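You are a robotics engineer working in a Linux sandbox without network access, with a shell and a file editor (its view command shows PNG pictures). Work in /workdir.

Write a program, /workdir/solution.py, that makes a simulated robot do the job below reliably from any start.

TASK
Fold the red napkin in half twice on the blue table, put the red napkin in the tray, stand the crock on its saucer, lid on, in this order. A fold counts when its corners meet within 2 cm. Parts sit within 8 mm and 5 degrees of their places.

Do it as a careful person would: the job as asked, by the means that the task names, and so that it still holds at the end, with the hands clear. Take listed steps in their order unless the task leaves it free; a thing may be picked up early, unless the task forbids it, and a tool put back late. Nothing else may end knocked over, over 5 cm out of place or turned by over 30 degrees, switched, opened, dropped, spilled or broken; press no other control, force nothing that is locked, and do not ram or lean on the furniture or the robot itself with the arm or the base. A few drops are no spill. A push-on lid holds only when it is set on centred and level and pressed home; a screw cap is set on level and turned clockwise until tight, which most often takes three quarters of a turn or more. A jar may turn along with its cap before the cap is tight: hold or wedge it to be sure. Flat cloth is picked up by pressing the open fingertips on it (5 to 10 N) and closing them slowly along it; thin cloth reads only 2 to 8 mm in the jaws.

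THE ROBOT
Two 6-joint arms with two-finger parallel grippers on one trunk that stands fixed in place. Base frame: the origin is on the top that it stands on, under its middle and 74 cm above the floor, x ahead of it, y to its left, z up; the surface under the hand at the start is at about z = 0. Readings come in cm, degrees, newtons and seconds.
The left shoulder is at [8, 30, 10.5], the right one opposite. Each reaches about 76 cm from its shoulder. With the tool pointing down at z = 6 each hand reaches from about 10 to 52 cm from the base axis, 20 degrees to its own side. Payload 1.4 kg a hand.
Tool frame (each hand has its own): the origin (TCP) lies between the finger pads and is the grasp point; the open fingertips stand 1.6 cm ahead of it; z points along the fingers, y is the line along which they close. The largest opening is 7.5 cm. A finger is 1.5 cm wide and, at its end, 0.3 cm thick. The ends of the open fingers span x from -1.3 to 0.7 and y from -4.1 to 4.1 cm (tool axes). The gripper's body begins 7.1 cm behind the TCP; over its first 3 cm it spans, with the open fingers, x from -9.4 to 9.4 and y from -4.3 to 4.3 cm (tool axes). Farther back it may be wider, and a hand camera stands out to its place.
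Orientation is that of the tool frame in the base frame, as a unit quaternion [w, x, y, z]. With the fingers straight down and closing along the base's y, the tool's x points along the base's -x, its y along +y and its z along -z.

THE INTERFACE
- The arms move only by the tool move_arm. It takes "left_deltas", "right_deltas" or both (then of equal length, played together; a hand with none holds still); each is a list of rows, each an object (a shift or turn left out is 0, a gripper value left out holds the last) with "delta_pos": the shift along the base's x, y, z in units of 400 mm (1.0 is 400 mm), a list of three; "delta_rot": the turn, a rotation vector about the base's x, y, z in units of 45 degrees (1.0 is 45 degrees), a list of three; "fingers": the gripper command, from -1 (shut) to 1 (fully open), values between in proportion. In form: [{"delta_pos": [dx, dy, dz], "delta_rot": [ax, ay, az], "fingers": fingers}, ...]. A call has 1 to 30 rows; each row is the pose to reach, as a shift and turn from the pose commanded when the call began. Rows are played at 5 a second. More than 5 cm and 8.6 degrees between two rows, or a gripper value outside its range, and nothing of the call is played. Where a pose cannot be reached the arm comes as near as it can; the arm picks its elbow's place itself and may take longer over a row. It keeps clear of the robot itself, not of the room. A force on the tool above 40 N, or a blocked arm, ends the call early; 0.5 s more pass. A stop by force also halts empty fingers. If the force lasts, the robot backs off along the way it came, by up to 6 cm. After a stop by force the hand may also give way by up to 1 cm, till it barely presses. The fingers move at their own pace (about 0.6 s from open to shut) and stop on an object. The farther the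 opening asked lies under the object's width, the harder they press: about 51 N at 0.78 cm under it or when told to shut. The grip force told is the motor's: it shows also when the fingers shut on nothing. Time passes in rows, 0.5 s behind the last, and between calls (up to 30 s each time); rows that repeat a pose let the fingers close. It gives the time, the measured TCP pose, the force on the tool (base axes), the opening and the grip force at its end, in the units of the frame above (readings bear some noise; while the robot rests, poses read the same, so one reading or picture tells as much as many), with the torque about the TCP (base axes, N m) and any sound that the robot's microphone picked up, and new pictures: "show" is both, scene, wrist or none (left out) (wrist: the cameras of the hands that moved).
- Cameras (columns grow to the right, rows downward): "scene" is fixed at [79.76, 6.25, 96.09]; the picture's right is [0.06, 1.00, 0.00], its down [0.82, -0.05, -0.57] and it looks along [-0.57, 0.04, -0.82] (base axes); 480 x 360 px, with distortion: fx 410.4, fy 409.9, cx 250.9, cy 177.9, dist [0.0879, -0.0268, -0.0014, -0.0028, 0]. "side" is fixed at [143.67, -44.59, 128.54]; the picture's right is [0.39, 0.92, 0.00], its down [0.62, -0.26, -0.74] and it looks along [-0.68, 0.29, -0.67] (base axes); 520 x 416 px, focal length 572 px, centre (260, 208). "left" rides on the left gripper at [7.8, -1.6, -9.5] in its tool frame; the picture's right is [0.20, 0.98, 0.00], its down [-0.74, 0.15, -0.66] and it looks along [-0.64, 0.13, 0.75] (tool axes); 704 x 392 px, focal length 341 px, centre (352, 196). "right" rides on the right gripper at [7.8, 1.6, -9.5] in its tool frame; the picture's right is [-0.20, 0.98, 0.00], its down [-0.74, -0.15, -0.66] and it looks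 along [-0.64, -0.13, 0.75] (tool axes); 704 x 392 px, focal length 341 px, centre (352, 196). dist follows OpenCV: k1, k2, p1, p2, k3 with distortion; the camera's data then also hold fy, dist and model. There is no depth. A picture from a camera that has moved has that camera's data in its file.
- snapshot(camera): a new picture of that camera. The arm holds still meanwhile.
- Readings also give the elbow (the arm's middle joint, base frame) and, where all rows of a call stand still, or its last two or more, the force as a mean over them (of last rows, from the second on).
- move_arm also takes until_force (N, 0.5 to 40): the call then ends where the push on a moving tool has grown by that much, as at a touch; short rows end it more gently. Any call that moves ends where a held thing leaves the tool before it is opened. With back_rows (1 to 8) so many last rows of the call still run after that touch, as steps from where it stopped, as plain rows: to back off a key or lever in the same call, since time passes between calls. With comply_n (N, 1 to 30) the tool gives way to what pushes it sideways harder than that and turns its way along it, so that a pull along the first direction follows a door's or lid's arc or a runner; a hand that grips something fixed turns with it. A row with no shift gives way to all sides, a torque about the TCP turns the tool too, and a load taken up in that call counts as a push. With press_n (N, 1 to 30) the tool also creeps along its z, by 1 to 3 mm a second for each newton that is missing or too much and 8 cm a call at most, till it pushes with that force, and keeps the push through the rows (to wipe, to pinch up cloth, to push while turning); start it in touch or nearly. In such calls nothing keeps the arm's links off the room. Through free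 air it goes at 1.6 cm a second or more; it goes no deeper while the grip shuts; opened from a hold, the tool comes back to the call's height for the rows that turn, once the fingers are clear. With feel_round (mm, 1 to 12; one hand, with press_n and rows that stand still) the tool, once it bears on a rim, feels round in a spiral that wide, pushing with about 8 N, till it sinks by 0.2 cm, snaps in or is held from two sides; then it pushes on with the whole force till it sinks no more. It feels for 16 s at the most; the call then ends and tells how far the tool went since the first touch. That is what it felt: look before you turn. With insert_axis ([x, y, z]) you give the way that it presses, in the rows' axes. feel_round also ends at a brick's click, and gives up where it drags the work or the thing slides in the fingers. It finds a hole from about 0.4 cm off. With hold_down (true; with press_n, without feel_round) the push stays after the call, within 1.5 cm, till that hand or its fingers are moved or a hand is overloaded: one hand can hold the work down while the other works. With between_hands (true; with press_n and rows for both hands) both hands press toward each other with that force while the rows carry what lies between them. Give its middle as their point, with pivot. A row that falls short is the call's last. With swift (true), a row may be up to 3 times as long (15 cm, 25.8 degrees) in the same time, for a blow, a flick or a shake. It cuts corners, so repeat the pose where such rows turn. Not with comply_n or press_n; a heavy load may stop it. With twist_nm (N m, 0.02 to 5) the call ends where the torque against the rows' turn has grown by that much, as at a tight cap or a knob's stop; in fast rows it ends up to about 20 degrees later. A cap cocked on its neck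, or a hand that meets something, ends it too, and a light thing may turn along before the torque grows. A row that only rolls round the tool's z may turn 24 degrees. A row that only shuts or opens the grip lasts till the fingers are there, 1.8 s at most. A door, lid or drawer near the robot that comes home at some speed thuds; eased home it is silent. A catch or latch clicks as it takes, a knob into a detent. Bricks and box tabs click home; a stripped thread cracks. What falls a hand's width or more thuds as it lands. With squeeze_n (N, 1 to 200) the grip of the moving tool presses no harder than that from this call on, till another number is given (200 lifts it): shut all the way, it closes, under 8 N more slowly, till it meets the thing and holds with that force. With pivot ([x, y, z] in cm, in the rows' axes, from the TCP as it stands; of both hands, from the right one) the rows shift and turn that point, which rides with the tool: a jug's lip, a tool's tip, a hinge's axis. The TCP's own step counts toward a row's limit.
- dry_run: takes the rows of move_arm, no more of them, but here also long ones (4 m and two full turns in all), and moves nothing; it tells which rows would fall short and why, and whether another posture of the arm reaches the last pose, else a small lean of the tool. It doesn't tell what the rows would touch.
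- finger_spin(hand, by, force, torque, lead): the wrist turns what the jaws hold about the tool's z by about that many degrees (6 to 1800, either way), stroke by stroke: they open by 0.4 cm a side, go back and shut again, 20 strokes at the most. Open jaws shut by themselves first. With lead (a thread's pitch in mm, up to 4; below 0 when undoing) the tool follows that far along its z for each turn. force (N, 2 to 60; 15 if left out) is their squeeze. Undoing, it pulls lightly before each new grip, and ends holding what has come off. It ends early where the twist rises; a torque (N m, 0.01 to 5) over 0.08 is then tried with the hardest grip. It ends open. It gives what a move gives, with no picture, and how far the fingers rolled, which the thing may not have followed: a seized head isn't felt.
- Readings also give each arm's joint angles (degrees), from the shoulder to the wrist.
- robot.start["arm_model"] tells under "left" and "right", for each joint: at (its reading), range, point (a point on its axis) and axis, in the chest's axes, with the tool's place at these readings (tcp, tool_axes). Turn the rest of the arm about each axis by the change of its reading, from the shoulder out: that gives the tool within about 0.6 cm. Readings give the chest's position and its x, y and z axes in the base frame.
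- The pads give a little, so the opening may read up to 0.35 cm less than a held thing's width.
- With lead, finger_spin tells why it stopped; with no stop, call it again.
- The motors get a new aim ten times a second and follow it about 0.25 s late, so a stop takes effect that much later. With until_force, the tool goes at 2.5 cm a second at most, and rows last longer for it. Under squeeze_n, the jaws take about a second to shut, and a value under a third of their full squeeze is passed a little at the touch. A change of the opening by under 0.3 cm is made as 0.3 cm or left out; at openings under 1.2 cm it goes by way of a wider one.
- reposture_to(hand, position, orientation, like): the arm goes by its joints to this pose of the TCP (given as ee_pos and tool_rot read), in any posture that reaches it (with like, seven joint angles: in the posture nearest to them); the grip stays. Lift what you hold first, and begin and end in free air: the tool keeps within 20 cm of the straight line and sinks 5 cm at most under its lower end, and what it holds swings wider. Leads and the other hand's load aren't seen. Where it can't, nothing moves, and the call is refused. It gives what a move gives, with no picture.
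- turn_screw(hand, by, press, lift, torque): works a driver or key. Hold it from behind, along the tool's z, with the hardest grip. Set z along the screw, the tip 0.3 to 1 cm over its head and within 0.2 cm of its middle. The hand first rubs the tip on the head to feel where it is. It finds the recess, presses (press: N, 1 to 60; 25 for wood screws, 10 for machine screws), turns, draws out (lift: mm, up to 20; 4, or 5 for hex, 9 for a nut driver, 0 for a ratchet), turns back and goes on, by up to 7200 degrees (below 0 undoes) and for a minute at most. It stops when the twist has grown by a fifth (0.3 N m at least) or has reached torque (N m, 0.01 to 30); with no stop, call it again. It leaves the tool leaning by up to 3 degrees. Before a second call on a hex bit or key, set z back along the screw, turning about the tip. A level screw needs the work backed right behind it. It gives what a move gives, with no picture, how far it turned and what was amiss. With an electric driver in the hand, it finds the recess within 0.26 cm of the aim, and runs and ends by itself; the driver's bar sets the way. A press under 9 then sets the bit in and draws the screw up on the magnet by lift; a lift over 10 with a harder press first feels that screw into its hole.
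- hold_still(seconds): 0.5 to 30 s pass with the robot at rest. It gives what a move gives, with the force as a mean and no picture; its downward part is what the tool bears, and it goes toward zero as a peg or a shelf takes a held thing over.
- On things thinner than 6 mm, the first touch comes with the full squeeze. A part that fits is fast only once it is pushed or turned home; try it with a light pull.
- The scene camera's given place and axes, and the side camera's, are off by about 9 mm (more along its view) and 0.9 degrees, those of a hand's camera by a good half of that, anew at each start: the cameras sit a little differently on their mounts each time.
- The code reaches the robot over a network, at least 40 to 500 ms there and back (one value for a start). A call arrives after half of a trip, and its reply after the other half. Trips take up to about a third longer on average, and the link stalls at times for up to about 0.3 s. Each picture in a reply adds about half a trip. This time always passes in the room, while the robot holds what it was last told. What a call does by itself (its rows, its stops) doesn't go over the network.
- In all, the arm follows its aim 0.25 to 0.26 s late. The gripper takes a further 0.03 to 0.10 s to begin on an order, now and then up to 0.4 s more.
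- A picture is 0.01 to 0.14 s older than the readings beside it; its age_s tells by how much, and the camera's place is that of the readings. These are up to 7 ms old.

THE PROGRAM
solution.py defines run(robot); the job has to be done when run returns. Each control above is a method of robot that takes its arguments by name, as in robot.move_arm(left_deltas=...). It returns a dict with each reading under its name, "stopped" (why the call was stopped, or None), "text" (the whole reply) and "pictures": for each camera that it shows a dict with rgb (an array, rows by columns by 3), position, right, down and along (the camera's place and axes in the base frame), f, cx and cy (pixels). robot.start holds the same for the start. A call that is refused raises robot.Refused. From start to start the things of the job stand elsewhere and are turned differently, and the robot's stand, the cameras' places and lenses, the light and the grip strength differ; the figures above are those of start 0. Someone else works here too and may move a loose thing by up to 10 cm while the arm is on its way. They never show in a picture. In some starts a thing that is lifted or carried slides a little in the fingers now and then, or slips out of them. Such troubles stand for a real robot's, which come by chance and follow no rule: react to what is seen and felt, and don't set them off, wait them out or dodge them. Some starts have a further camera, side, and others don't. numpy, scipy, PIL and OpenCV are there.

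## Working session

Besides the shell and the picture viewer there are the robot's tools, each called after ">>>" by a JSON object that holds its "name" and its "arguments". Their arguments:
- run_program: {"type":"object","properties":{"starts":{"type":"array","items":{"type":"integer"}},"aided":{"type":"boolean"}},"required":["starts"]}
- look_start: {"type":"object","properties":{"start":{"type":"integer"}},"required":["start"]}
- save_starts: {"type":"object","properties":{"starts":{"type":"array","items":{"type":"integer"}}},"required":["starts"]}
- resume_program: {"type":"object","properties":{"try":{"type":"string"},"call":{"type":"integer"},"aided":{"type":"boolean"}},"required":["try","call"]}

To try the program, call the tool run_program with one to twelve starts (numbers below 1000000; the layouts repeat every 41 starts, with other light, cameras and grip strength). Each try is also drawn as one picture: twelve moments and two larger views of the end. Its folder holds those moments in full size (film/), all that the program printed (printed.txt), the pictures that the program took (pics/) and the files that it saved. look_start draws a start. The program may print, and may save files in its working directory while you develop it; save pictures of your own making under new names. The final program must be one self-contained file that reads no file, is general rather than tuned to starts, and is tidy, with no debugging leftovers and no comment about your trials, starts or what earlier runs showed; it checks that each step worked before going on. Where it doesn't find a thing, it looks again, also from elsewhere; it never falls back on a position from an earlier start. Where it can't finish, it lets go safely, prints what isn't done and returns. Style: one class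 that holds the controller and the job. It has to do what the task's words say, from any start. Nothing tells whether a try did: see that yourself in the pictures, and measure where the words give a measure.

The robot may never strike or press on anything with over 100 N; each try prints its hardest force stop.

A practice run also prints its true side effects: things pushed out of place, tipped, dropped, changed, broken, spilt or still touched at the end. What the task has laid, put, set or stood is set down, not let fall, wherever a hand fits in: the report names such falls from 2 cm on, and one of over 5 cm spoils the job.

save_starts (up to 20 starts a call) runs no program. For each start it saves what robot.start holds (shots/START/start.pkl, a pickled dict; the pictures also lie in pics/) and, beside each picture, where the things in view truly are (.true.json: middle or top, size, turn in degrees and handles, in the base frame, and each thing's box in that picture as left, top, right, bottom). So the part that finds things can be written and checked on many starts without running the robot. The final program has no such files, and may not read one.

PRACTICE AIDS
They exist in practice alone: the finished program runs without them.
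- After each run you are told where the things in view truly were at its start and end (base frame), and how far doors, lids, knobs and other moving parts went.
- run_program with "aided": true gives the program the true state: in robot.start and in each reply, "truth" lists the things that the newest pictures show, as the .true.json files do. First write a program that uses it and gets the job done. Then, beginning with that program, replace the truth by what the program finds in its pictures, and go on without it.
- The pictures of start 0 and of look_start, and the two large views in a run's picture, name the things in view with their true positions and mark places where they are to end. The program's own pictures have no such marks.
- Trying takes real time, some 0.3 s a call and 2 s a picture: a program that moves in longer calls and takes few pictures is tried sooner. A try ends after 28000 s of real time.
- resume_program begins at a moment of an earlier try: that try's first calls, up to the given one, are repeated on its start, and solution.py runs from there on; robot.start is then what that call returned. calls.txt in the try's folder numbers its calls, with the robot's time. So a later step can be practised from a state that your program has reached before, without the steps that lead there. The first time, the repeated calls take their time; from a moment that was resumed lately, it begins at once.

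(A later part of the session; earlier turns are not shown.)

```bash
cd /workdir; cat dev/p3_cloth.py dev/p8_job.py dev/main.py dev/dev_tail.py dev/res.py dev/xh.py
```

```text
# ---------------------------------------------------------------- the napkin

SIDE = 31.4
CELL, CELLS = 0.25, 320  # the grid on which the napkin is mapped
FAR, NEAR = (0, 3), (1, 2)  # the left and the right corner of a side
CHECK = 2.35  # from one stripe of its pattern to the next
HEMS = (-0.33, 0.88)  # how far the first stripe lies inside one edge, and inside the opposite one
Shape = namedtuple("Shape", "cells red rim area")  # the napkin as it lies, seen from above
Grip = namedtuple("Grip", "point turn way")  # where and how the fingers are set down, and the way into the cloth


def table_top(views):
    """The coarse map of how far each point lies inside the blue table's edge."""
    votes = sum(overhead(v, ("table",), 0)[0] * (1 if v["name"] in HANDS else 0.2) for v in views)
    blue = cv2.morphologyEx((votes > 0.9).astype(np.uint8), cv2.MORPH_OPEN, np.ones((9, 9), np.uint8))
    count, labels, stats, _ = cv2.connectedComponentsWithStats(blue)
    cells = np.argwhere(labels == 1 + stats[1:, cv2.CC_STAT_AREA].argmax())[:, ::-1]
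    top = cv2.fillConvexPoly(np.zeros_like(blue), cv2.convexHull(cells.astype(np.int32)), 1)
    return cv2.distanceTransform(top, cv2.DIST_L2, 3) * MAP_STEP - 1


def distance_to(name, place, xy):
    """Level distance from points to a rigid thing; negative inside it."""
    if name in RIMS:
        return np.linalg.norm(xy - place[:2], axis=-1) - SIZES[name][0]
    local = np.abs((xy - place[:2]) @ turn(UP, place[2])[:2, :2]) - TRAY[0] - vec(1, -1) * place[3]
    return np.linalg.norm(np.maximum(local, 0), axis=-1) + np.minimum(local.max(-1), 0)


def cloth_evidence(view, points, hidden):
    """For a grid of points: how well the picture shows them as napkin, how well as bare table, and how red."""
    uv, depth = project(view, points)
    sight = view["at"] - points
    far = np.linalg.norm(sight, axis=2)
    t = sample(view["tints"], uv)
    seen = (sample(view["free"], uv) > 0) & (depth > 3) & (sight[..., 2] > 0.45 * far)
    for x, y, z, radius in hidden:
        along = np.clip(((vec(x, y, z) - points) * sight).sum(2) / far ** 2, 0, 1)
        seen &= np.linalg.norm(points + along[..., None] * sight - vec(x, y, z), axis=2) > radius
    warmth = t[..., 0] - t[..., 1]
    red = (sample(view["is"]["red"], uv) > 0.5) & seen
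    red = cv2.morphologyEx(red.astype(np.uint8), cv2.MORPH_OPEN, np.ones((2, 2), np.uint8))
    near_red = cv2.distanceTransform(1 - red, cv2.DIST_L2, 3) * CELL < 1.9
    cloth = seen & ((red > 0) | near_red & (warmth > 0.2) & (t[..., 1] > -0.29) & (t[..., 2] > -1.5))
    bare = seen & ~cloth & (t[..., 2] > -1.0)
    quality = view["f"] / far * (sight[..., 2] / far) ** 2
    return np.array([quality * cloth, quality * bare, t[..., 0]])


def silhouette(cloth, bare):
    """Mask of the largest patch where the evidence speaks for the napkin."""
    square = np.ones((3, 3), np.uint8)
    mask = cv2.morphologyEx((cloth > bare).astype(np.uint8), cv2.MORPH_CLOSE, square)
    mask = cv2.morphologyEx(ndimage.binary_fill_holes(mask).astype(np.uint8), cv2.MORPH_OPEN, square)
    count, labels, stats, _ = cv2.connectedComponentsWithStats(cv2.dilate(mask, square))
    return mask * (labels == 1 + stats[1:, cv2.CC_STAT_AREA].argmax()) if count > 1 else mask


def shape_of(xy, mask, red):
    contours = cv2.findContours(mask, cv2.RETR_EXTERNAL, cv2.CHAIN_APPROX_NONE)[0]
    return Shape(xy[mask > 0], red[mask > 0], xy[0, 0] + CELL * np.vstack(contours)[:, 0, ::-1], mask.sum() * CELL ** 2)


def pointed(shape):
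    """How far each point of the outline juts out: 0 on a straight edge and 1 at a square corner."""
    around = spatial.cKDTree(shape.cells).query_ball_point(shape.rim, 4.0, return_length=True) * CELL ** 2
    return np.clip(2 - around / (4 * math.pi), 0, 1)


def inward(shape, point):
    """The way from a point of the outline into the cloth."""
    return unit(shape.cells[np.linalg.norm(shape.cells - point, axis=1) < 5].mean(0) - point)


def nearest(points, point):
    return points[np.linalg.norm(points - point, axis=1).argmin()]


def corners(shape, ahead):
    """Corners of the four straight sides that fit the outline: far left, near left, near right, far right."""
    rim = shape.rim
    box = cv2.boxPoints(cv2.minAreaRect(rim.astype(np.float32))).astype(float)
    for reach in (2.5, 1.2, 0.7):
        lines = []
        for a, b in zip(box, np.roll(box, -1, 0)):
            along = unit(b - a)
            s, off = (rim - a) @ along, (rim - a) @ (-along[1], along[0])
            used = (s > 1) & (s < np.linalg.norm(b - a) - 1) & (np.abs(off) < reach)
            if used.sum() > 12:
                fit = cv2.fitLine(rim[used].astype(np.float32), cv2.DIST_L1, 0, 0.01, 0.01)[:, 0].astype(float)
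                if abs(fit[:2] @ along) > 0.95:
                    along, a = fit[:2], fit[2:]
            normal = vec(-along[1], along[0])
            normal *= np.sign(normal @ (a - box.mean(0)))
            lines.append([*normal, normal @ a + CELL / 2])
        lines = np.array(lines)
        box = np.array([np.linalg.lstsq(lines[[k - 1, k], :2], lines[[k - 1, k], 2], rcond=None)[0] for k in range(4)])
    box = box[np.argsort([heading(c - box.mean(0)) for c in box])]
    return np.roll(box, -np.argmax([unit(box[k] - box[(k + 1) % 4]) @ ahead[:2] for k in range(4)]), 0)


def sides(box):
    """Lengths of the left, near, right and far side."""
    return np.linalg.norm(box - np.roll(box, -1, 0), axis=1)


def blunt(shape, box):
    """How far the cloth falls short of each corner."""
    return np.array([np.linalg.norm(nearest(shape.rim, c) - c) for c in box])


def ragged(rim, box):
    """How far points of the outline stray from the four sides."""
    polygon = box.astype(np.float32)
    return np.percentile([abs(cv2.pointPolygonTest(polygon, (float(x), float(y)), True)) for x, y in rim], 98)


def hems(shape, square):
    """How far the pattern's first stripe lies inside the left, near, right and far edge of the flat napkin."""
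    fit = []
    for ends in zip(square, np.roll(square, -1, 0)):
        inside = (shape.cells - ends[0]) @ square_to(ends, square.mean(0) - ends[0])[1]
        weight = np.maximum(1 - np.abs(inside - 1.2 - CHECK) / CHECK, 0)
        fit.append(weight * (shape.red - weight @ shape.red / weight.sum()) @ np.cos(2 * np.pi * (inside - HEMS[0]) / CHECK))
    return np.array([HEMS[int(fit[k] < fit[k - 2])] for k in range(4)])


def top_corner(shape, corner, axes, hem):
    """The outermost place near a corner of the outline where the pattern runs as at a corner of the cloth; or None.

    The axes point along the two edges that meet there, and hem tells how far along each the first stripe lies.
    """
    def scan(image, kernel):
        return cv2.filter2D(image, -1, kernel.astype(np.float32), borderType=cv2.BORDER_CONSTANT)

    def mean(image):
        return ndimage.gaussian_filter(image * mask, 1.6 / CELL) / np.maximum(ndimage.gaussian_filter(mask, 1.6 / CELL), 1e-3)
    origin = nearest(shape.cells, corner) - 64 * CELL
    index = np.round((shape.cells - origin) / CELL).astype(int)
    used = (np.abs(index - 64) <= 64).all(1)
    mask, red = np.zeros((2, 129, 129), np.float32)
    mask[tuple(index[used].T)], red[tuple(index[used].T)] = 1, shape.red[used]
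    red -= mean(red)
    red *= mask / np.sqrt(mean(red ** 2) + 1e-4)
    fits = []
    for angle in range(-28, 29, 4):
        uv = CELL * (np.indices((65, 65)).transpose(1, 2, 0) - 32) @ turn(UP, angle)[:2, :2] @ axes.T
        stripes = np.clip(2.2 * np.cos(2 * np.pi * (uv - hem) / CHECK), -1, 1)
        checks = stripes.sum(2) + 0.35 * stripes.prod(2)
        bands = [((uv[..., e] - 0.15) // CHECK == row) & (np.abs(uv[..., 1 - e] - 1.5 - CHECK) < CHECK) for e in (0, 1) for row in (0, 1)]
        fits.append([scan(red, (checks - checks[band].mean()) * band / checks[band].std() / band.sum()) for band in bands])
        fits[-1].append(scan(1 - mask, (np.abs(uv - 3.15) < 2.85).all(2) * (uv.sum(2) > 2) * CELL ** 2))
    total = np.array(fits)[:, :4].mean(1)
    *bands, bare = np.take_along_axis(np.array(fits), total.argmax(0)[None, None], 0)[0]
    fit = np.min(bands, axis=0)
    peaks = (total.max(0) == ndimage.maximum_filter(total.max(0), 5)) & (fit > 0.45) & (bare < 0.5)
    found = (origin + CELL * np.argwhere(peaks) - corner) @ axes.T
    merit = np.where((np.abs(found - 2) < 5).all(1), np.minimum(fit[peaks], 0.68) - 0.055 * found.sum(1), 0)
    return found[merit.argmax()] if merit.max(initial=0) > 0.25 else None


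def misfit(shape, box, k, hem, size):
    """The top layer's corner at corner k of a napkin folded to this size, and its way to the corners beneath; or None."""
    axes = corner_axes(box, k)
    top = top_corner(shape, box[k], axes, hem)
    if top is None:
        return None
    # Where the outline is too long for the folds, the top layer sticks out and hides the corners beneath.
    hidden = np.maximum(np.linalg.norm(box[[3 - k, k ^ 1]] - box[k], axis=1) - size - 0.3 - np.maximum(top, 0), 0)
    return box[k] + top @ axes, (hidden + 0.2 - top) @ axes


def drift(before, after, point):
    """How well the pattern round a point is found again in a later picture, and how far it has shifted."""
    def patch(view, half):
        return sample(view["is"]["red"].astype(np.float32), project(view, plane(point - half, 0.1, (20 * half + 1,) * 2, 0.3))[0])
    fit = cv2.matchTemplate(patch(after, 10), patch(before, 5), cv2.TM_CCOEFF_NORMED)
    shift = 0.1 * np.array(np.unravel_index(fit.argmax(), fit.shape)) - 5
    return fit.max() * (np.linalg.norm(shift) < 4.5), shift


def bezier(points, count):
    s = np.linspace(0, 1, count)[:, None]
    return sum(math.comb(3, k) * s ** k * (1 - s) ** (3 - k) * p for k, p in enumerate(points))


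def diagonal(box, k):
    """The way from a corner into the cloth."""
    return unit(unit(box[k - 1] - box[k]) + unit(box[(k + 1) % 4] - box[k]))


def corner_axes(box, k):
    """Two directions, square to each other, along the sides from corner k to corner 3 - k and to its other neighbour."""
    middle = diagonal(box, k)
    return np.array([unit(middle + unit(edge - (edge @ middle) * middle)) for edge in box[[3 - k, k ^ 1]] - box[k]])


def border(box):
    """Points along the four sides."""
    return np.linspace(box, np.roll(box, -1, 0), 8, endpoint=False).reshape(-1, 2)


def square_to(ends, way):
    """The direction of the side between two corners, and the one square to it that is nearest a way."""
    along = unit(ends[0] - ends[1])
    return np.array([along, unit(way - (way @ along) * along)])

    # ------------------------------------------------------------ the job

    def prepare(self):
        self.survey()
        self.make_room()

    def make_room(self):
        for name in self.plan_zone():
            self.make_way(name)
        self.disturbed = False

    def napkin(self, attempts=7):
        """Fold the napkin twice and put it in the tray; from the beginning again if a check fails."""
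        for left in reversed(range(attempts)):
            try:
                return self.fold_and_store()
            except Unfinished:
                self.put_down()
                if not left:
                    raise
                self.search("napkin")

    def do(self):
        steps = [("finding the things", self.prepare),
                 ("folding the napkin and putting it in the tray", self.napkin),
                 ("standing the crock on its saucer", lambda: self.stack("crock", "saucer", WELL)),
                 ("putting the lid on", lambda: self.stack("lid", "crock", SEAT))]
        try:
            while steps:
                steps[0][1]()
                steps.pop(0)
        except Unfinished as trouble:
            print(f"Stopped: {trouble}. Not done: {'; '.join(name for name, _ in steps)}.")
            self.put_down()
        self.swing(REST)


def run(robot):
    Job(robot).do()


import pickle, time, traceback, os
np.set_printoptions(precision=2, suppress=True, linewidth=200)
NAMES = {"saucer": "saucer", "lid": "crock lid", "crock": "soup crock", "tray": "tray", "napkin": "red napkin"}


class Spy:
    """Passes calls on to the robot and notes what comes back."""
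    def __init__(self, robot, job):
        self._r, self._j, self.start, self.Refused = robot, job, robot.start, robot.Refused

    def __getattr__(self, name):
        def call(**kw):
            r = getattr(self._r, name)(**kw)
            self._j.note(name, kw, r)
            return r
        return call


def brief(x):
    if isinstance(x, np.ndarray):
        return str(np.round(x, 1).tolist()) if x.size < 10 else "..."
    if isinstance(x, dict) and "rgb" in x:
        return "view"
    if isinstance(x, dict):
        return "{" + " ".join(f"{k[0]}:{brief(v)}" for k, v in x.items()) + "}"
    if isinstance(x, Shape):
        return f"shape{x.area:.0f}"
    if isinstance(x, (tuple, list)):
        return "(" + " ".join(brief(v) for v in x if not (isinstance(v, np.ndarray) and v.shape == (3, 3))) + ")"
    if isinstance(x, float):
        return f"{x:.2f}"
    return "" if callable(x) else str(x)


class Dev(Job):
    def __init__(self, robot):
        self.truth, self.calls, self.shots, self.t0, self.depth = {}, 0, 0, time.time(), 0
        self.logf = open("log.txt", "w")
        self.trace = open("trace.pkl", "wb")
        super().__init__(Spy(robot, self))
        self.calls = -1
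        self.note("start", {}, robot.start)

    def note(self, name, kw, r):
        self.calls += 1
        for t in r.get("truth") or []:
            old = self.truth.get(t["name"])
            if old and t["name"] in ("saucer", "crock lid", "soup crock", "tray") and np.linalg.norm(np.subtract(old["centre"], t["centre"])) > 0.25:
                self.log("   moved", t["name"], old["centre"], t["centre"], "tilt", t["tilt"])
            self.truth[t["name"]] = t
        if name not in ("snapshot", "start"):
            extra = [l[:220] for l in r["text"].split("\n") if not l.startswith(("left_", "right_", "time", "chest", "left joints", "right joints", "stops so far"))]
            if extra:
                self.log("   !", name, extra)
            if "left_ee_pos" in r:
                pickle.dump(("move", self.calls, {h: self.aimed(h) for h in HANDS}, {k: v for k, v in r.items() if k not in ("pictures", "text")}), self.trace)

    def log(self, *a):
        print(f"[{self.calls} {self.state['time']:.0f}s]" + " " * self.depth, *a, file=self.logf, flush=True)

    def view(self, name, picture):
        v = super().view(name, picture)
        pickle.dump(("view", self.calls, name, {k: x for k, x in picture.items() if k != "rgb"}, {k: x for k, x in self.state.items() if k not in ("pictures", "text")},
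                     {k: x.copy() for k, x in self.errors.items()}, {k: None if x is None else np.array(x) for k, x in self.places.items()}, dict(self.truth)), self.trace)
        self.trace.flush()
        v["call"] = self.calls
        return v

    def say(self, h, tag=""):
< truncated lines 320-426 >
...31180119863254, 0.10885224441789544, 0.11743872903569787, 0.8697858910301844, -1.580256401296812, 0.33573022682637904, -0.3938465288335461, -0.200168289243395, 0.5004958682509579, -0.04481304152815201, -0.3162456891318361, 0.028703179971803834, -0.07773015779191754, 0.029724775683166903, 0.027368185908429803], 'scene': [0.3683887853377325, 0.29226813691314313, 0.48411107228412226, -0.24780636701026654, 0.3699268420082945, 0.028178746522277077], 'side': [0.23744223519768853, 0.19698040968088293, -0.018852451931690526, -0.5221064765064439, -0.1577052649687222, -0.15022788701951556]}, 'places': {'tray': [32.869939108776414, 44.89706080731591, -0.21071831973110058, 0.400949606409944], 'saucer': [38.234181297862726, -15.418582778837242, 0.0002677157623910093], 'lid': [13.681771675336117, -12.26850607418172, -0.00011368468582291604], 'crock': [30.422223257292366, -33.60641331234668, -0.00021947856413015123], 'napkin': [35.52841978752675, 12.213629450372745, 0.5999999999999885]}, 'aim': {'left': [-60.85793936587317, -16.988425300728633, 118.0431701785085, 77.13553489981933, 31.392091916218895, 102.96028072947009], 'right': [38.491778397516626, 46.42995665046771, 47.86596157066054, 75.76336140065207, 0.4972820817872194, -8.084799401013017]}, 'zone': {'middle': [32.0, 12.5, 0.0], 'axes': [[1.0, 0.0, 0.0], [0.0, 1.0, 0.0], [0.0, 0.0, 1.0]], 'near': 'left', 'far': 'right'}, 'top': 'eJzt0QuOXFUAQ8Fk/5tGCESYT2a6n31fNci1Ax//+NH3kzkw5n/A/bFDPgP/2CMf0Tt2yAf4jx3yjv5jh7yl7/i5R97QZ/xJN3gh+oq/6AqvQz/xN53hZegj/qFDvAh9wy+6xGvQL/yLTvEK9Adv6BgvQF/wjs7B6QPe0z003f8DHQTT+T/SRSgd/1M6CqTTf05XcXT539BZGB3+t3QYQ1f/gk5D6Ohf0W0E3fxLOg6gk39D57mdDv4d3edmOvf3dKF76doP0IlupWM/REe6kU79GF3pPrr0g3Smu+jOD9OhbqIzP0GnuoWO/Azd6g668VN0rBvoxM/RtY7TgZ+mgx2m8z5PFztL171AJztKx71CNztJt71GVztHl71IZztGh71KdztFd71KdztFd71MhztEZ71MhztEZ71MhztEZ71OlztDV71OlztDVw3odEfoqAGd7ggdNaDTHaGjJnS7E3TThG53gm6a0O1O0E0Tut0JumlExztAJ43oeAfopBEd7wCdNKLjHaCTRnS8A3TSiI53gE6a0fX6dNGMrteni2Z0vT5dNKPr9emiGV2vTxfN6Hp9umhI56vTQUM6X50OGtL56nTQkM5Xp4OGdL46HTSk89XpoCndr033TOl+bbpnSver00FDOl+dDhrS+ep00JDOV6eDpnS/Nt0zpfu16Z4p3a9N90zpfm26Z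0r3a9M9Yzpgmc4Z0wHLdM6YDtime6Z0vzbdM6X7temeKd2vTfeM6YBlOmdMByzTOWM6YJnOGdMBy3TOmA5YpnPGdMAynTOnC3bpmjldsEznjOmAZTpnTAcs0zljOmCZzhnTAct0zpwu2KVr5nTBLl0zpwt26Zo5XbBL18zpgl26Zk4XLNM5c7pgl66Z0wW7dM2cLtila+Z0wS5dM6cLdumaOV2wS9cs0AmrdMwCnbBKxyzQCat0zAKdsErHLNAJu3TNnC7YpWvmdMEuXTOnC3bpmjldsEvXzOmCXbpmThcs0zkfpTvNzMzMzMzMzMzMzMzMzMzMzMzMzMzMzMzMzMzMzMzMzMzMzMzMzMzMzMzMzMzMzMzMzMzMzMzMzH/VHw26WSA='}, (272.7, 34): {'k': 2, 'name': '026_start1807:207', 'errors': {'left': [-0.5052349888453784, 0.7804790388347977, 0.08123630518277704, -0.4138879974612067, 1.249757225540509, 2.727828698940413, -0.23472500556259598, 0.7135551666006508, 0.3056636542603666, 0.20904796998934078, -0.7964855449587811, 0.038261997808456766, 0.040585916567352553, 0.05328228905769329, -0.10741161767424764], 'right': [0.1326540421441793, -0.1250695834912008, 0.2218691847080671, 0.10896727592870308, -0.826587877089466, 3.188843883238838, -0.6448221995475256, 0.024838307974668364, 1.3134247507738173, -0.2819147847437443, -0.8661696187479092, -0.05931441727935514, -0.08747510840449738, -0.10505251051568755, -0.11943278849706519], 'scene': [-0.029951225883649953, -0.009957917004553651, 0.052787965900421896, -0.023403092214634512, 0.46810923034638424, 1.106362853844557], 'side': [0.5928345634604415, 0.6502734599748655, 0.18602992291343917, 0.45259481886871267, -0.34507485053445436, -0.34835340160128125]}, 'places': {'tray': [32.8715635764084, 40.05843780971886, 0.14843362054008463, 0.48409690990749504], 'saucer': [40.84233703350129, -21.29788235630912, -0.00012293800662279653], 'lid': [19.925623066072127, -14.734972352126034, -0.0020151663641612004], 'crock': [23.24757412413652, -40.05489459230303, 0.003751414918938163], 'napkin': [35.594622471723476, 9.143031041449127, 0.5999999999999964]}, 'aim': {'left': [-12.0518712105102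, 6.88580172503527, 63.30365942303699, 78.89991523916828, -49.777845327545705, -59.09490362040999], 'right': [26.922515157583423, 22.438075669321663, 67.0831146651903, 64.81616873285054, 38.63365828801051, 51.81345316355829]}, 'zone': {'middle': [33.5, 9.5, 0.0], 'axes': [[1.0, 0.0, 0.0], [0.0, 1.0, 0.0], [0.0, 0.0, 1.0]], 'near': 'left', 'far': 'right'}, 'top': 'eJzt0QluFQcAREFz/0tHgUCw8fKXmXktVHWCVr+Xlwnf7lKv/UvdF0GTUzwVQZJDHNhAkkedF0GTm10WQZIvRCUkeV+d47v6hCF1ip/qH1bUHX5TXzGhjvBGfUeuDvCn+pFUff776lc69fMfq59p1K9/qj4nUF/+pfqgi9V336L+6Er11zeqb7pMffQd6qsuUZ98n/qt89UP360+7GT1vQ+pTztRfe2j6t/OUv/6hPq6U9SnPqm+73D1oc+rHzxW/eYh6hMPVF95mPrIg9Q3Hqn+8gj1hwer73xafeAJ6kufUp93jvrVx9XPnad+9jH1a6eqz31AfdnZ6n/vVN91ifrkO9RXXaX++Vb1Txeqr75JfdLF6ru/VB90vfrxz9XvJOrTP1Ffk6mP/0B9S6n+/j31J7H6/j/UhwyoE7xSnzGhjvCb+ooNdYX/1U+MqDP8Uh8xos7wS33EirrDT/UPM+oQ/6lv2FGX+KF+YUdd4of6hSF1iu/qE5bULf5VfzCljvGixyt1jBc9Xqtr6PFGnUOPN/TYoscYPcboMUaPLXqM0WOMHmP02KLHGD3G6LFFjzF6bNFjix5b9NiixxY9tuixRY8temzRY4seW/TYoscWPbbosUWPLXps0WOLHlv02KLHFj226LFFjy16bNFjix5b9NiixxY9tuixRY8temzRY0vUQ5AP6LFFjy16bNFjix5b9NiixxY9tuixRY8temzRY4seW/TYoscWPbbosUWPKVUOPd6X9XilfmFGHQIAAAAAAAAAAAAAAAAAAAAAAAAAAAAAAAAAAAA4xT8Cm3ln'}, (316.1, 30): {'k': 3, 'name': '026_start1813:221', 'errors': {'left': [-0.42467475130536275, 0.8872228152384465, 0.04654170999160339, -0.3856654708345532, 1.6995804121932627, 2.068477286147976, 0.3676535828084923, 0.5917886838098845, 0.15903436027842333, 0.1967616092291858, -0.6028671110478722, 0.01858550606995465, 0.010992856198325933, -0.09952234690879973, -0.0889944815358562], 'right': [0.12649182546899995, -0.023993761325975034, 0.09115803866566359, 5.336059735875273, -0.04220356411280491, 5.046213610296152, -0.4248716923657739, 0.013722658436967716, -0.11390627065196117, -0.22030595335723538, -0.061062532720739346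, -0.04065798725229746, -0.02937067103950893, 0.033970800340476656, 0.024301810105129825], 'scene': [0.38720015190095275, 0.28277457883741175, -0.15002129362215744, -0.12020200299184122, 0.16327111078382048, 0.6016408984669761], 'side': [-0.14232280056482502, 0.5224551104006938, 0.3277465095351824, -0.04420950879782078, -0.12251650558658214, 0.18968107258292552]}, 'places': {'tray': [37.590639430930935, 34.99375482190569, 0.3821823530476886, 0.47985832119760885], 'saucer': [45.03447886389012, -30.305552251104896, -3.232950979050526e-06], 'lid': [12.578196213394461, -11.181779110825941, 0.0005323544749200115], 'crock': [22.50892804420996, -43.54751247868066, 0.00025296094940383223], 'napkin': [31.090877469813506, -7.245977649577148, 0.5999999999999895]}, 'aim': {'left': [20.0, -14.99999999999999, 65.00000000000001, 79.99999999999997, -1.0853987030875672e-15, -5.581914731085194e-17], 'right': [51.515921283838956, -7.122793590873153, 92.28274307415751, 63.96982259443235, -35.339667735029025, -94.4447418057772]}, 'zone': {'middle': [37.5, 0.0, 0.0], 'axes': [[1.0, 0.0, 0.0], [0.0, 1.0, 0.0], [0.0, 0.0, 1.0]], 'near': 'left', 'far': 'right'}, 'top': 'eJzt0VtuFAEAA8Fw/0vzgYQgbDb7mBm3UNUJLPfHR9SPl62X/xdev1+SAxx7vyTPOv9/Re5Y3H/L+oeR9e33rL+50PrqR61/usr65yesr7rE+uSnrM+6wPriZ63/Otv63xesLzvV+tzXrF87z/rZl62PO8n61jesrzvF+tT3rN873vrRt60PPNj6ziOsPzzS+suDrG88zPrI46yfPMb6xSOtvzzC+sODre982/rA460ffc/6vVOsT33D+rqzrH991fq386yffc36tVOtz33B+rKzrf991vqvC6wvfsr6rGusX37c+qnLrI9+0PqmC62vfsj6pGut3/7e+qHLrQ//xvqehfXn96y/GVnf/qX1MTPr47+wvmVp/f0t60/G1vf/Y33I3rrA39ZvJKwj/GF9RcQ6w2/rIzrWJX5Zv5CyjvGhxyfrHHp8okeMHjF6xOgRo0eLHjF6xOgRo0eLHjF6tOjRokeLHi16tOjRokeLHi16tOjRokeLHi16tOjRokeLHi16tOjRokeLHi16tOjRokeLHi16tOjRokeLHi16tOjRokeLHi16tOjRsuohyG16tOjRokeLHi16tOjRokeLHi16tOjRokeLHi16tOjRokeLHi16tOjRokeLHi16tOjRokeLHi16tOiRMsuhx016tOjRokeLHi16tOjRokeLHi16tOjRokeLHi16tOjRokeLHi16tOjRokeLHi16nGB3KgAAAAAAAAAAAAAAAAAAAAAAAAAAAAAAwH0/AZjmiUg='},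 (360.1, 30): {'k': 4, 'name': '026_start1826:231', 'errors': {'left': [-0.5358939544943495, 0.13922166625876858, -0.16000743938599032, -1.499740661723751, 2.762479203763613, 2.1653230366683367, -0.6739993811267374, -0.6575423999578178, 0.46581170212536965, -0.4180960486441932, -0.4772203514432684, 0.21784614023313592, 0.019758460415228083, 0.009959930581121008, -0.1707697279598412], 'right': [0.15661498089875706, -0.07101877292889454, 0.11349072636884153, 1.6125391358432608, 0.9961504216703864, 0.4348635987379871, 0.07903667903963763, -0.1535942262652348, -0.04986365527473399, -0.48602135332602925, -0.5204548438078431, 0.0019046577720538312, -0.07327313007654536, -0.03461622336087305, -0.007181955101589382], 'scene': [0.2569808045976262, -0.03182225024554928, 0.44660179648822224, -0.3067679348762993, 1.1139189637710811, 1.0296320218852646], 'side': [0.42636232997587103, 0.3092783157149002, 0.2086168991210947, 0.1550327972613309, 0.1401976126544966, 0.29399051576581725]}, 'places': {'tray': [32.744833613736596, 39.895922565828165, 0.5390307304791989, 0.5094705450660907], 'saucer': [41.06006784298301, -17.65275333010082, -0.0014533829958518697], 'lid': [12.423975438127714, -13.940051118280524, -0.0008790173525365695], 'crock': [36.049912019647174, -35.78512830675647, 0.0023515353903531488], 'napkin': [30.42419015395416, 8.043524185585435, 0.6000000000000014]}, 'aim': {'left': [-60.3626785078544, -8.739366168462865, 96.12012129059082, 66.52428770275617, 25.229418546449494, 60.07210483256565], 'right': [32.368113980534815, 3.359367604756422, 95.67104259244688, 66.15301333393688, 34.39607445961375, 21.853243051462275]}, 'zone': {'middle': [33.5, 8.5, 0.0], 'axes': [[1.0, 0.0, 0.0], [0.0, 1.0, 0.0], [0.0, 0.0, 1.0]], 'near': 'left', 'far': 'right'}, 'top': 'eJzt0QluFAEAA8Hw/08jTpGQhD1mpi1U9QO7X16O96Vwwo7/RJJDkg9lPSR5V9lDkr/EOb6pL5hSx/ihfmFHXeK3+ogNdYVX6jMG1Aneqv+o1f+/o74kVZ//vvqVTH38x+pnGvXrn6rPCdSX/0v9z9Xqv29QX3Sl+usb1Tddpj76dvVT16hfvkt91gXqi+9V/3Wy+t5H1J+dqf72QfVtp6mPfVz93DnqV59Sn3e8+tGn1QcerL7zCPWHR6q/PEh942HqI49TP3mI+sRj1W8+r37wcPWhT6rvO0P96TPq705S3/qo+rcT1dc+pD7tXPW796sfO1198J3qu65Qf3yH+qqr1D/fqv7pQvXVN6lPulb99r/VD12uPvxz9TuJ+vRP1NdU6t8/Uv8Sqq9/V31Kq37/L/UhvbrAa/UbC+oGf6q/mFBH+EN9xYa6wm/1ESvqDr/UP8yoQ/xU37CjLvFD/cKOusR39QlL6hbf1B9MqWO86PFaXUOPN+ocerxW59DjDT3G6DFGjzF6bNFjjB5j9BijxxY9xugxRo8temzRY4seW/TYoscWPbbosUWPLXps0WOLHlv02KLHFj226LFFjy16bNFjix5b9NiixxY9t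uixRY8temzRY4seW/TYoscWPbbosUWPLXps0WOLHlv02KLHFj226LFFjy16bNFjix5b9NiixxY9tuixRY8temzRY4seW/TYoscWPbbosUWPLXps0WOLHlv0qFUFAAAAAAAAAAAAAAAAAAAAAAAAAAAAAAAAAAAAgOt8BUqre0Q='}, (354.4, 30): {'k': 5, 'name': '026_start1834:245', 'errors': {'left': [-0.3121878205452073, 0.45637220322316385, 0.02633875763578483, -2.3353931320136736, 1.190706207708366, -2.361817234053238, -0.318305250713635, -0.16194162159687533, -0.4275384146297308, 0.042010647315220515, -0.4617274899158118, 0.030171591137770445, -0.050692591958527496, 0.052241420070803124, -0.11847558319982163], 'right': [-0.15329925233074776, 0.07516590942980596, 0.161422303381195, -0.3955614373817656, 0.6252947670086565, -4.869260016088111, -0.23555900201473656, 0.3278039974318448, 0.27636479705565237, 0.05275496690944923, -0.6529958636268202, -0.07855418052358061, 0.052913226236587244, -0.011226585909052266, 0.06497956567152043], 'scene': [-0.06900273360914447, -0.09089736990047839, -0.31029501037728485, -0.1463431850390785, 0.4882655735384076, 0.26732129062402077], 'side': [0.016534863973797536, -0.40703353802866554, -0.09123310064896516, -0.684887743897849, 0.2251659711995373, 0.35081153227984574]}, 'places': {'tray': [37.58744040836249, 35.11046433779897, 0.4199353603293062, 0.5138361329403665], 'saucer': [44.95273959716507, -42.3096741855759, 0.00018393280566567828], 'lid': [11.382011744453397, -14.499206676408338, -0.0014276307199623441], 'crock': [28.927136130223058, -38.19092427041529, 0.0005973560149429486], 'napkin': [31.042876852939607, -9.389875134065239, 0.6000000000000008]}, 'aim': {'left': [20.0, -14.99999999999999, 65.00000000000001, 79.99999999999997, -1.0853987030875672e-15, -5.581914731085194e-17], 'right': [15.633241983673805, 18.067693654192702, 96.01941666532413, 64.20225558173533, -1.3211242101362621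, -26.659170530332496]}, 'zone': {'middle': [36.0, 3.5, 0.0], 'axes': [[1.0, 0.0, 0.0], [0.0, 1.0, 0.0], [0.0, 0.0, 1.0]], 'near': 'left', 'far': 'right'}, 'top': 'eJzt0cmNEEAUQ0HIP2lOXNAsvfh3jZArAuv5168f5vcWvfY/tndEH5ly+EMPSbs9ooeEpI7oI3fiP/SQM3NH9JEtD47oIQse/tBDviKO6CMfoEf8pSP8APqCf+gclI7/Ed1E0u0/pKNAOv0ndBZGh/+M7qLo7p/TZQxd/Qs6DaGjf0W3EXTzr+k67+ni39B5ntPBv6UDPaZzf08XekvXXqATPaVjL9GRHtKp1+hK7+jSq3SnV3TnZTrUIzrzOl3qDV15h271gm68Rcd6QCfeo2vN04U36VzjdOBtOtgwnXefLjZL1z2gk43ScU/oZpN02yM62iCd9oyuNkeXPaW7TdFdj+lwQ3TWc7rcDF31gk43Qke9odtN0E2v6HgDdNIrOt4AnfSOrpeni97R9fJ00Us6X5wOeknni9NBb+l+abrnLd0vTfe8pgOG6ZzXdMAwnfOeLpila97TBbN0zQCdMErHDNAJo3TMBN0wSbdM0A2TdMsIHTFIp4zQEYN0ygxdMUeXzNAVc3TJEJ0xRocM0RljdMgU3TFFd0zRHVN0xxgdMkRnjNEhQ3TGHF0yQ1fM0SUzdMUgnTJCR0zSLRN0wyTdMkE3jNIxA3TCKB0zQCfM0jXv6YJZuuY9XTBM57ymA4bpnNd0wDTd85bul6Z73tL94nTQSzpfnA56SefL00Xv6Hp5uugdXW+ATnpFxxugk17R8Sbopjd0uwm66Q3dboSOekGnG6GjXtDpZuiq53S5GbrqOV1uiM56TIcborMe0+Gm6K6ndLcpuusp3W2MDntIZ5ujy57R1ebosmd0tUE67REdbZBOe0RHm6TbntDNJum2J3SzUTruAZ1slI57QCebpevu08Vm6br7dLFhOu82HWyYzrtNB5um++7Svabpvrt0r3E68Cada5wOvEnnmqcL79G15unCe3StB3TiLTrWAzrxFh3rBd14h271gm68Q7d6QkfeoFM9oSNv0Kne0JXX6VJv6MrrdKlHdOZlOtQjOvMyHeoV3XmZDvWIzrxMh3pEZ16mQz2iMy/ToR7RmZfpUI/ozMt0qEd05mU61CM68zId6hGdeZkOFaNDVlVVVVVVVVVVVVVVVVVVVVVVVVVVVVVVVVVVVVVVVVVVVVVVVVVVVVVVVVVVVVVVrfsD1QNnXA=='}}


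def resume(j):
    import base64, zlib
    key = min(RESUME, key=lambda k: abs(k[0] - j.state["time"]) + abs(k[1] - j.state["left_ee_pos"][0]))
    d = RESUME[key]
    j.errors = {k: np.array(v) for k, v in d["errors"].items()}
    j.places = {k: None if v is None else np.array(v) for k, v in d["places"].items()}
    j.aim = {h: forward(h, np.array(q)) for h, q in d["aim"].items()}
    j.jaws = {h: 0.0 if j.width(h) < 1.2 else j.width(h) for h in HANDS}
    for k, v in d["zone"].items():
        setattr(j, k, np.array(v) if isinstance(v, list) else v)
    top = np.frombuffer(zlib.decompress(base64.b64decode(d["top"])), np.uint8).reshape(MAP_SHAPE).copy()
    j.inside = cv2.distanceTransform(top, cv2.DIST_L2, 3) * MAP_STEP - 1
    pickle.dump(("zone", j.calls, dict(middle=j.middle, axes=j.axes, near=j.near, far=j.far, inside=j.inside)), j.trace)
    j.log("resume", d["name"], d["k"])
    return d["k"]


def own(j):
    return np.array(j.truth["red napkin"]["own_corners"])


def meet(j):
    C = own(j)
    D = np.linalg.norm(C[:, None] - C[None], axis=2)
    return round(float(min(max(D[0, 1], D[2, 3]), max(D[1, 2], D[3, 0]))), 1), round(float(D.max()), 1)


def ev(j, tag, **kw):
    pickle.dump(("ev", j.calls, tag, dict(kw, C=own(j), t=j.state["time"])), j.trace)
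    j.trace.flush()


def pairs(j, tag):
    C = own(j)
    m = meet(j)
    if m[1] < 12:
        b = C[:, 2].argmin()
        j.log("P", tag, m, *[np.round(c - C[0] * (1, 1, 0), 1) for c in C], "top", j.truth["red napkin"]["top_z"])
    else:
        ps = min(([(0, 1), (3, 2)], [(1, 2), (0, 3)]), key=lambda ps: sum(np.linalg.norm(C[a] - C[b]) for a, b in ps))
        j.log("P", tag, m, *[f"{a}-{b} {np.round(C[a, :2] - C[b, :2], 1)} z {C[a, 2]} {C[b, 2]} at {C[b, :2]}" for a, b in ps], "top", j.truth["red napkin"]["top_z"])
```

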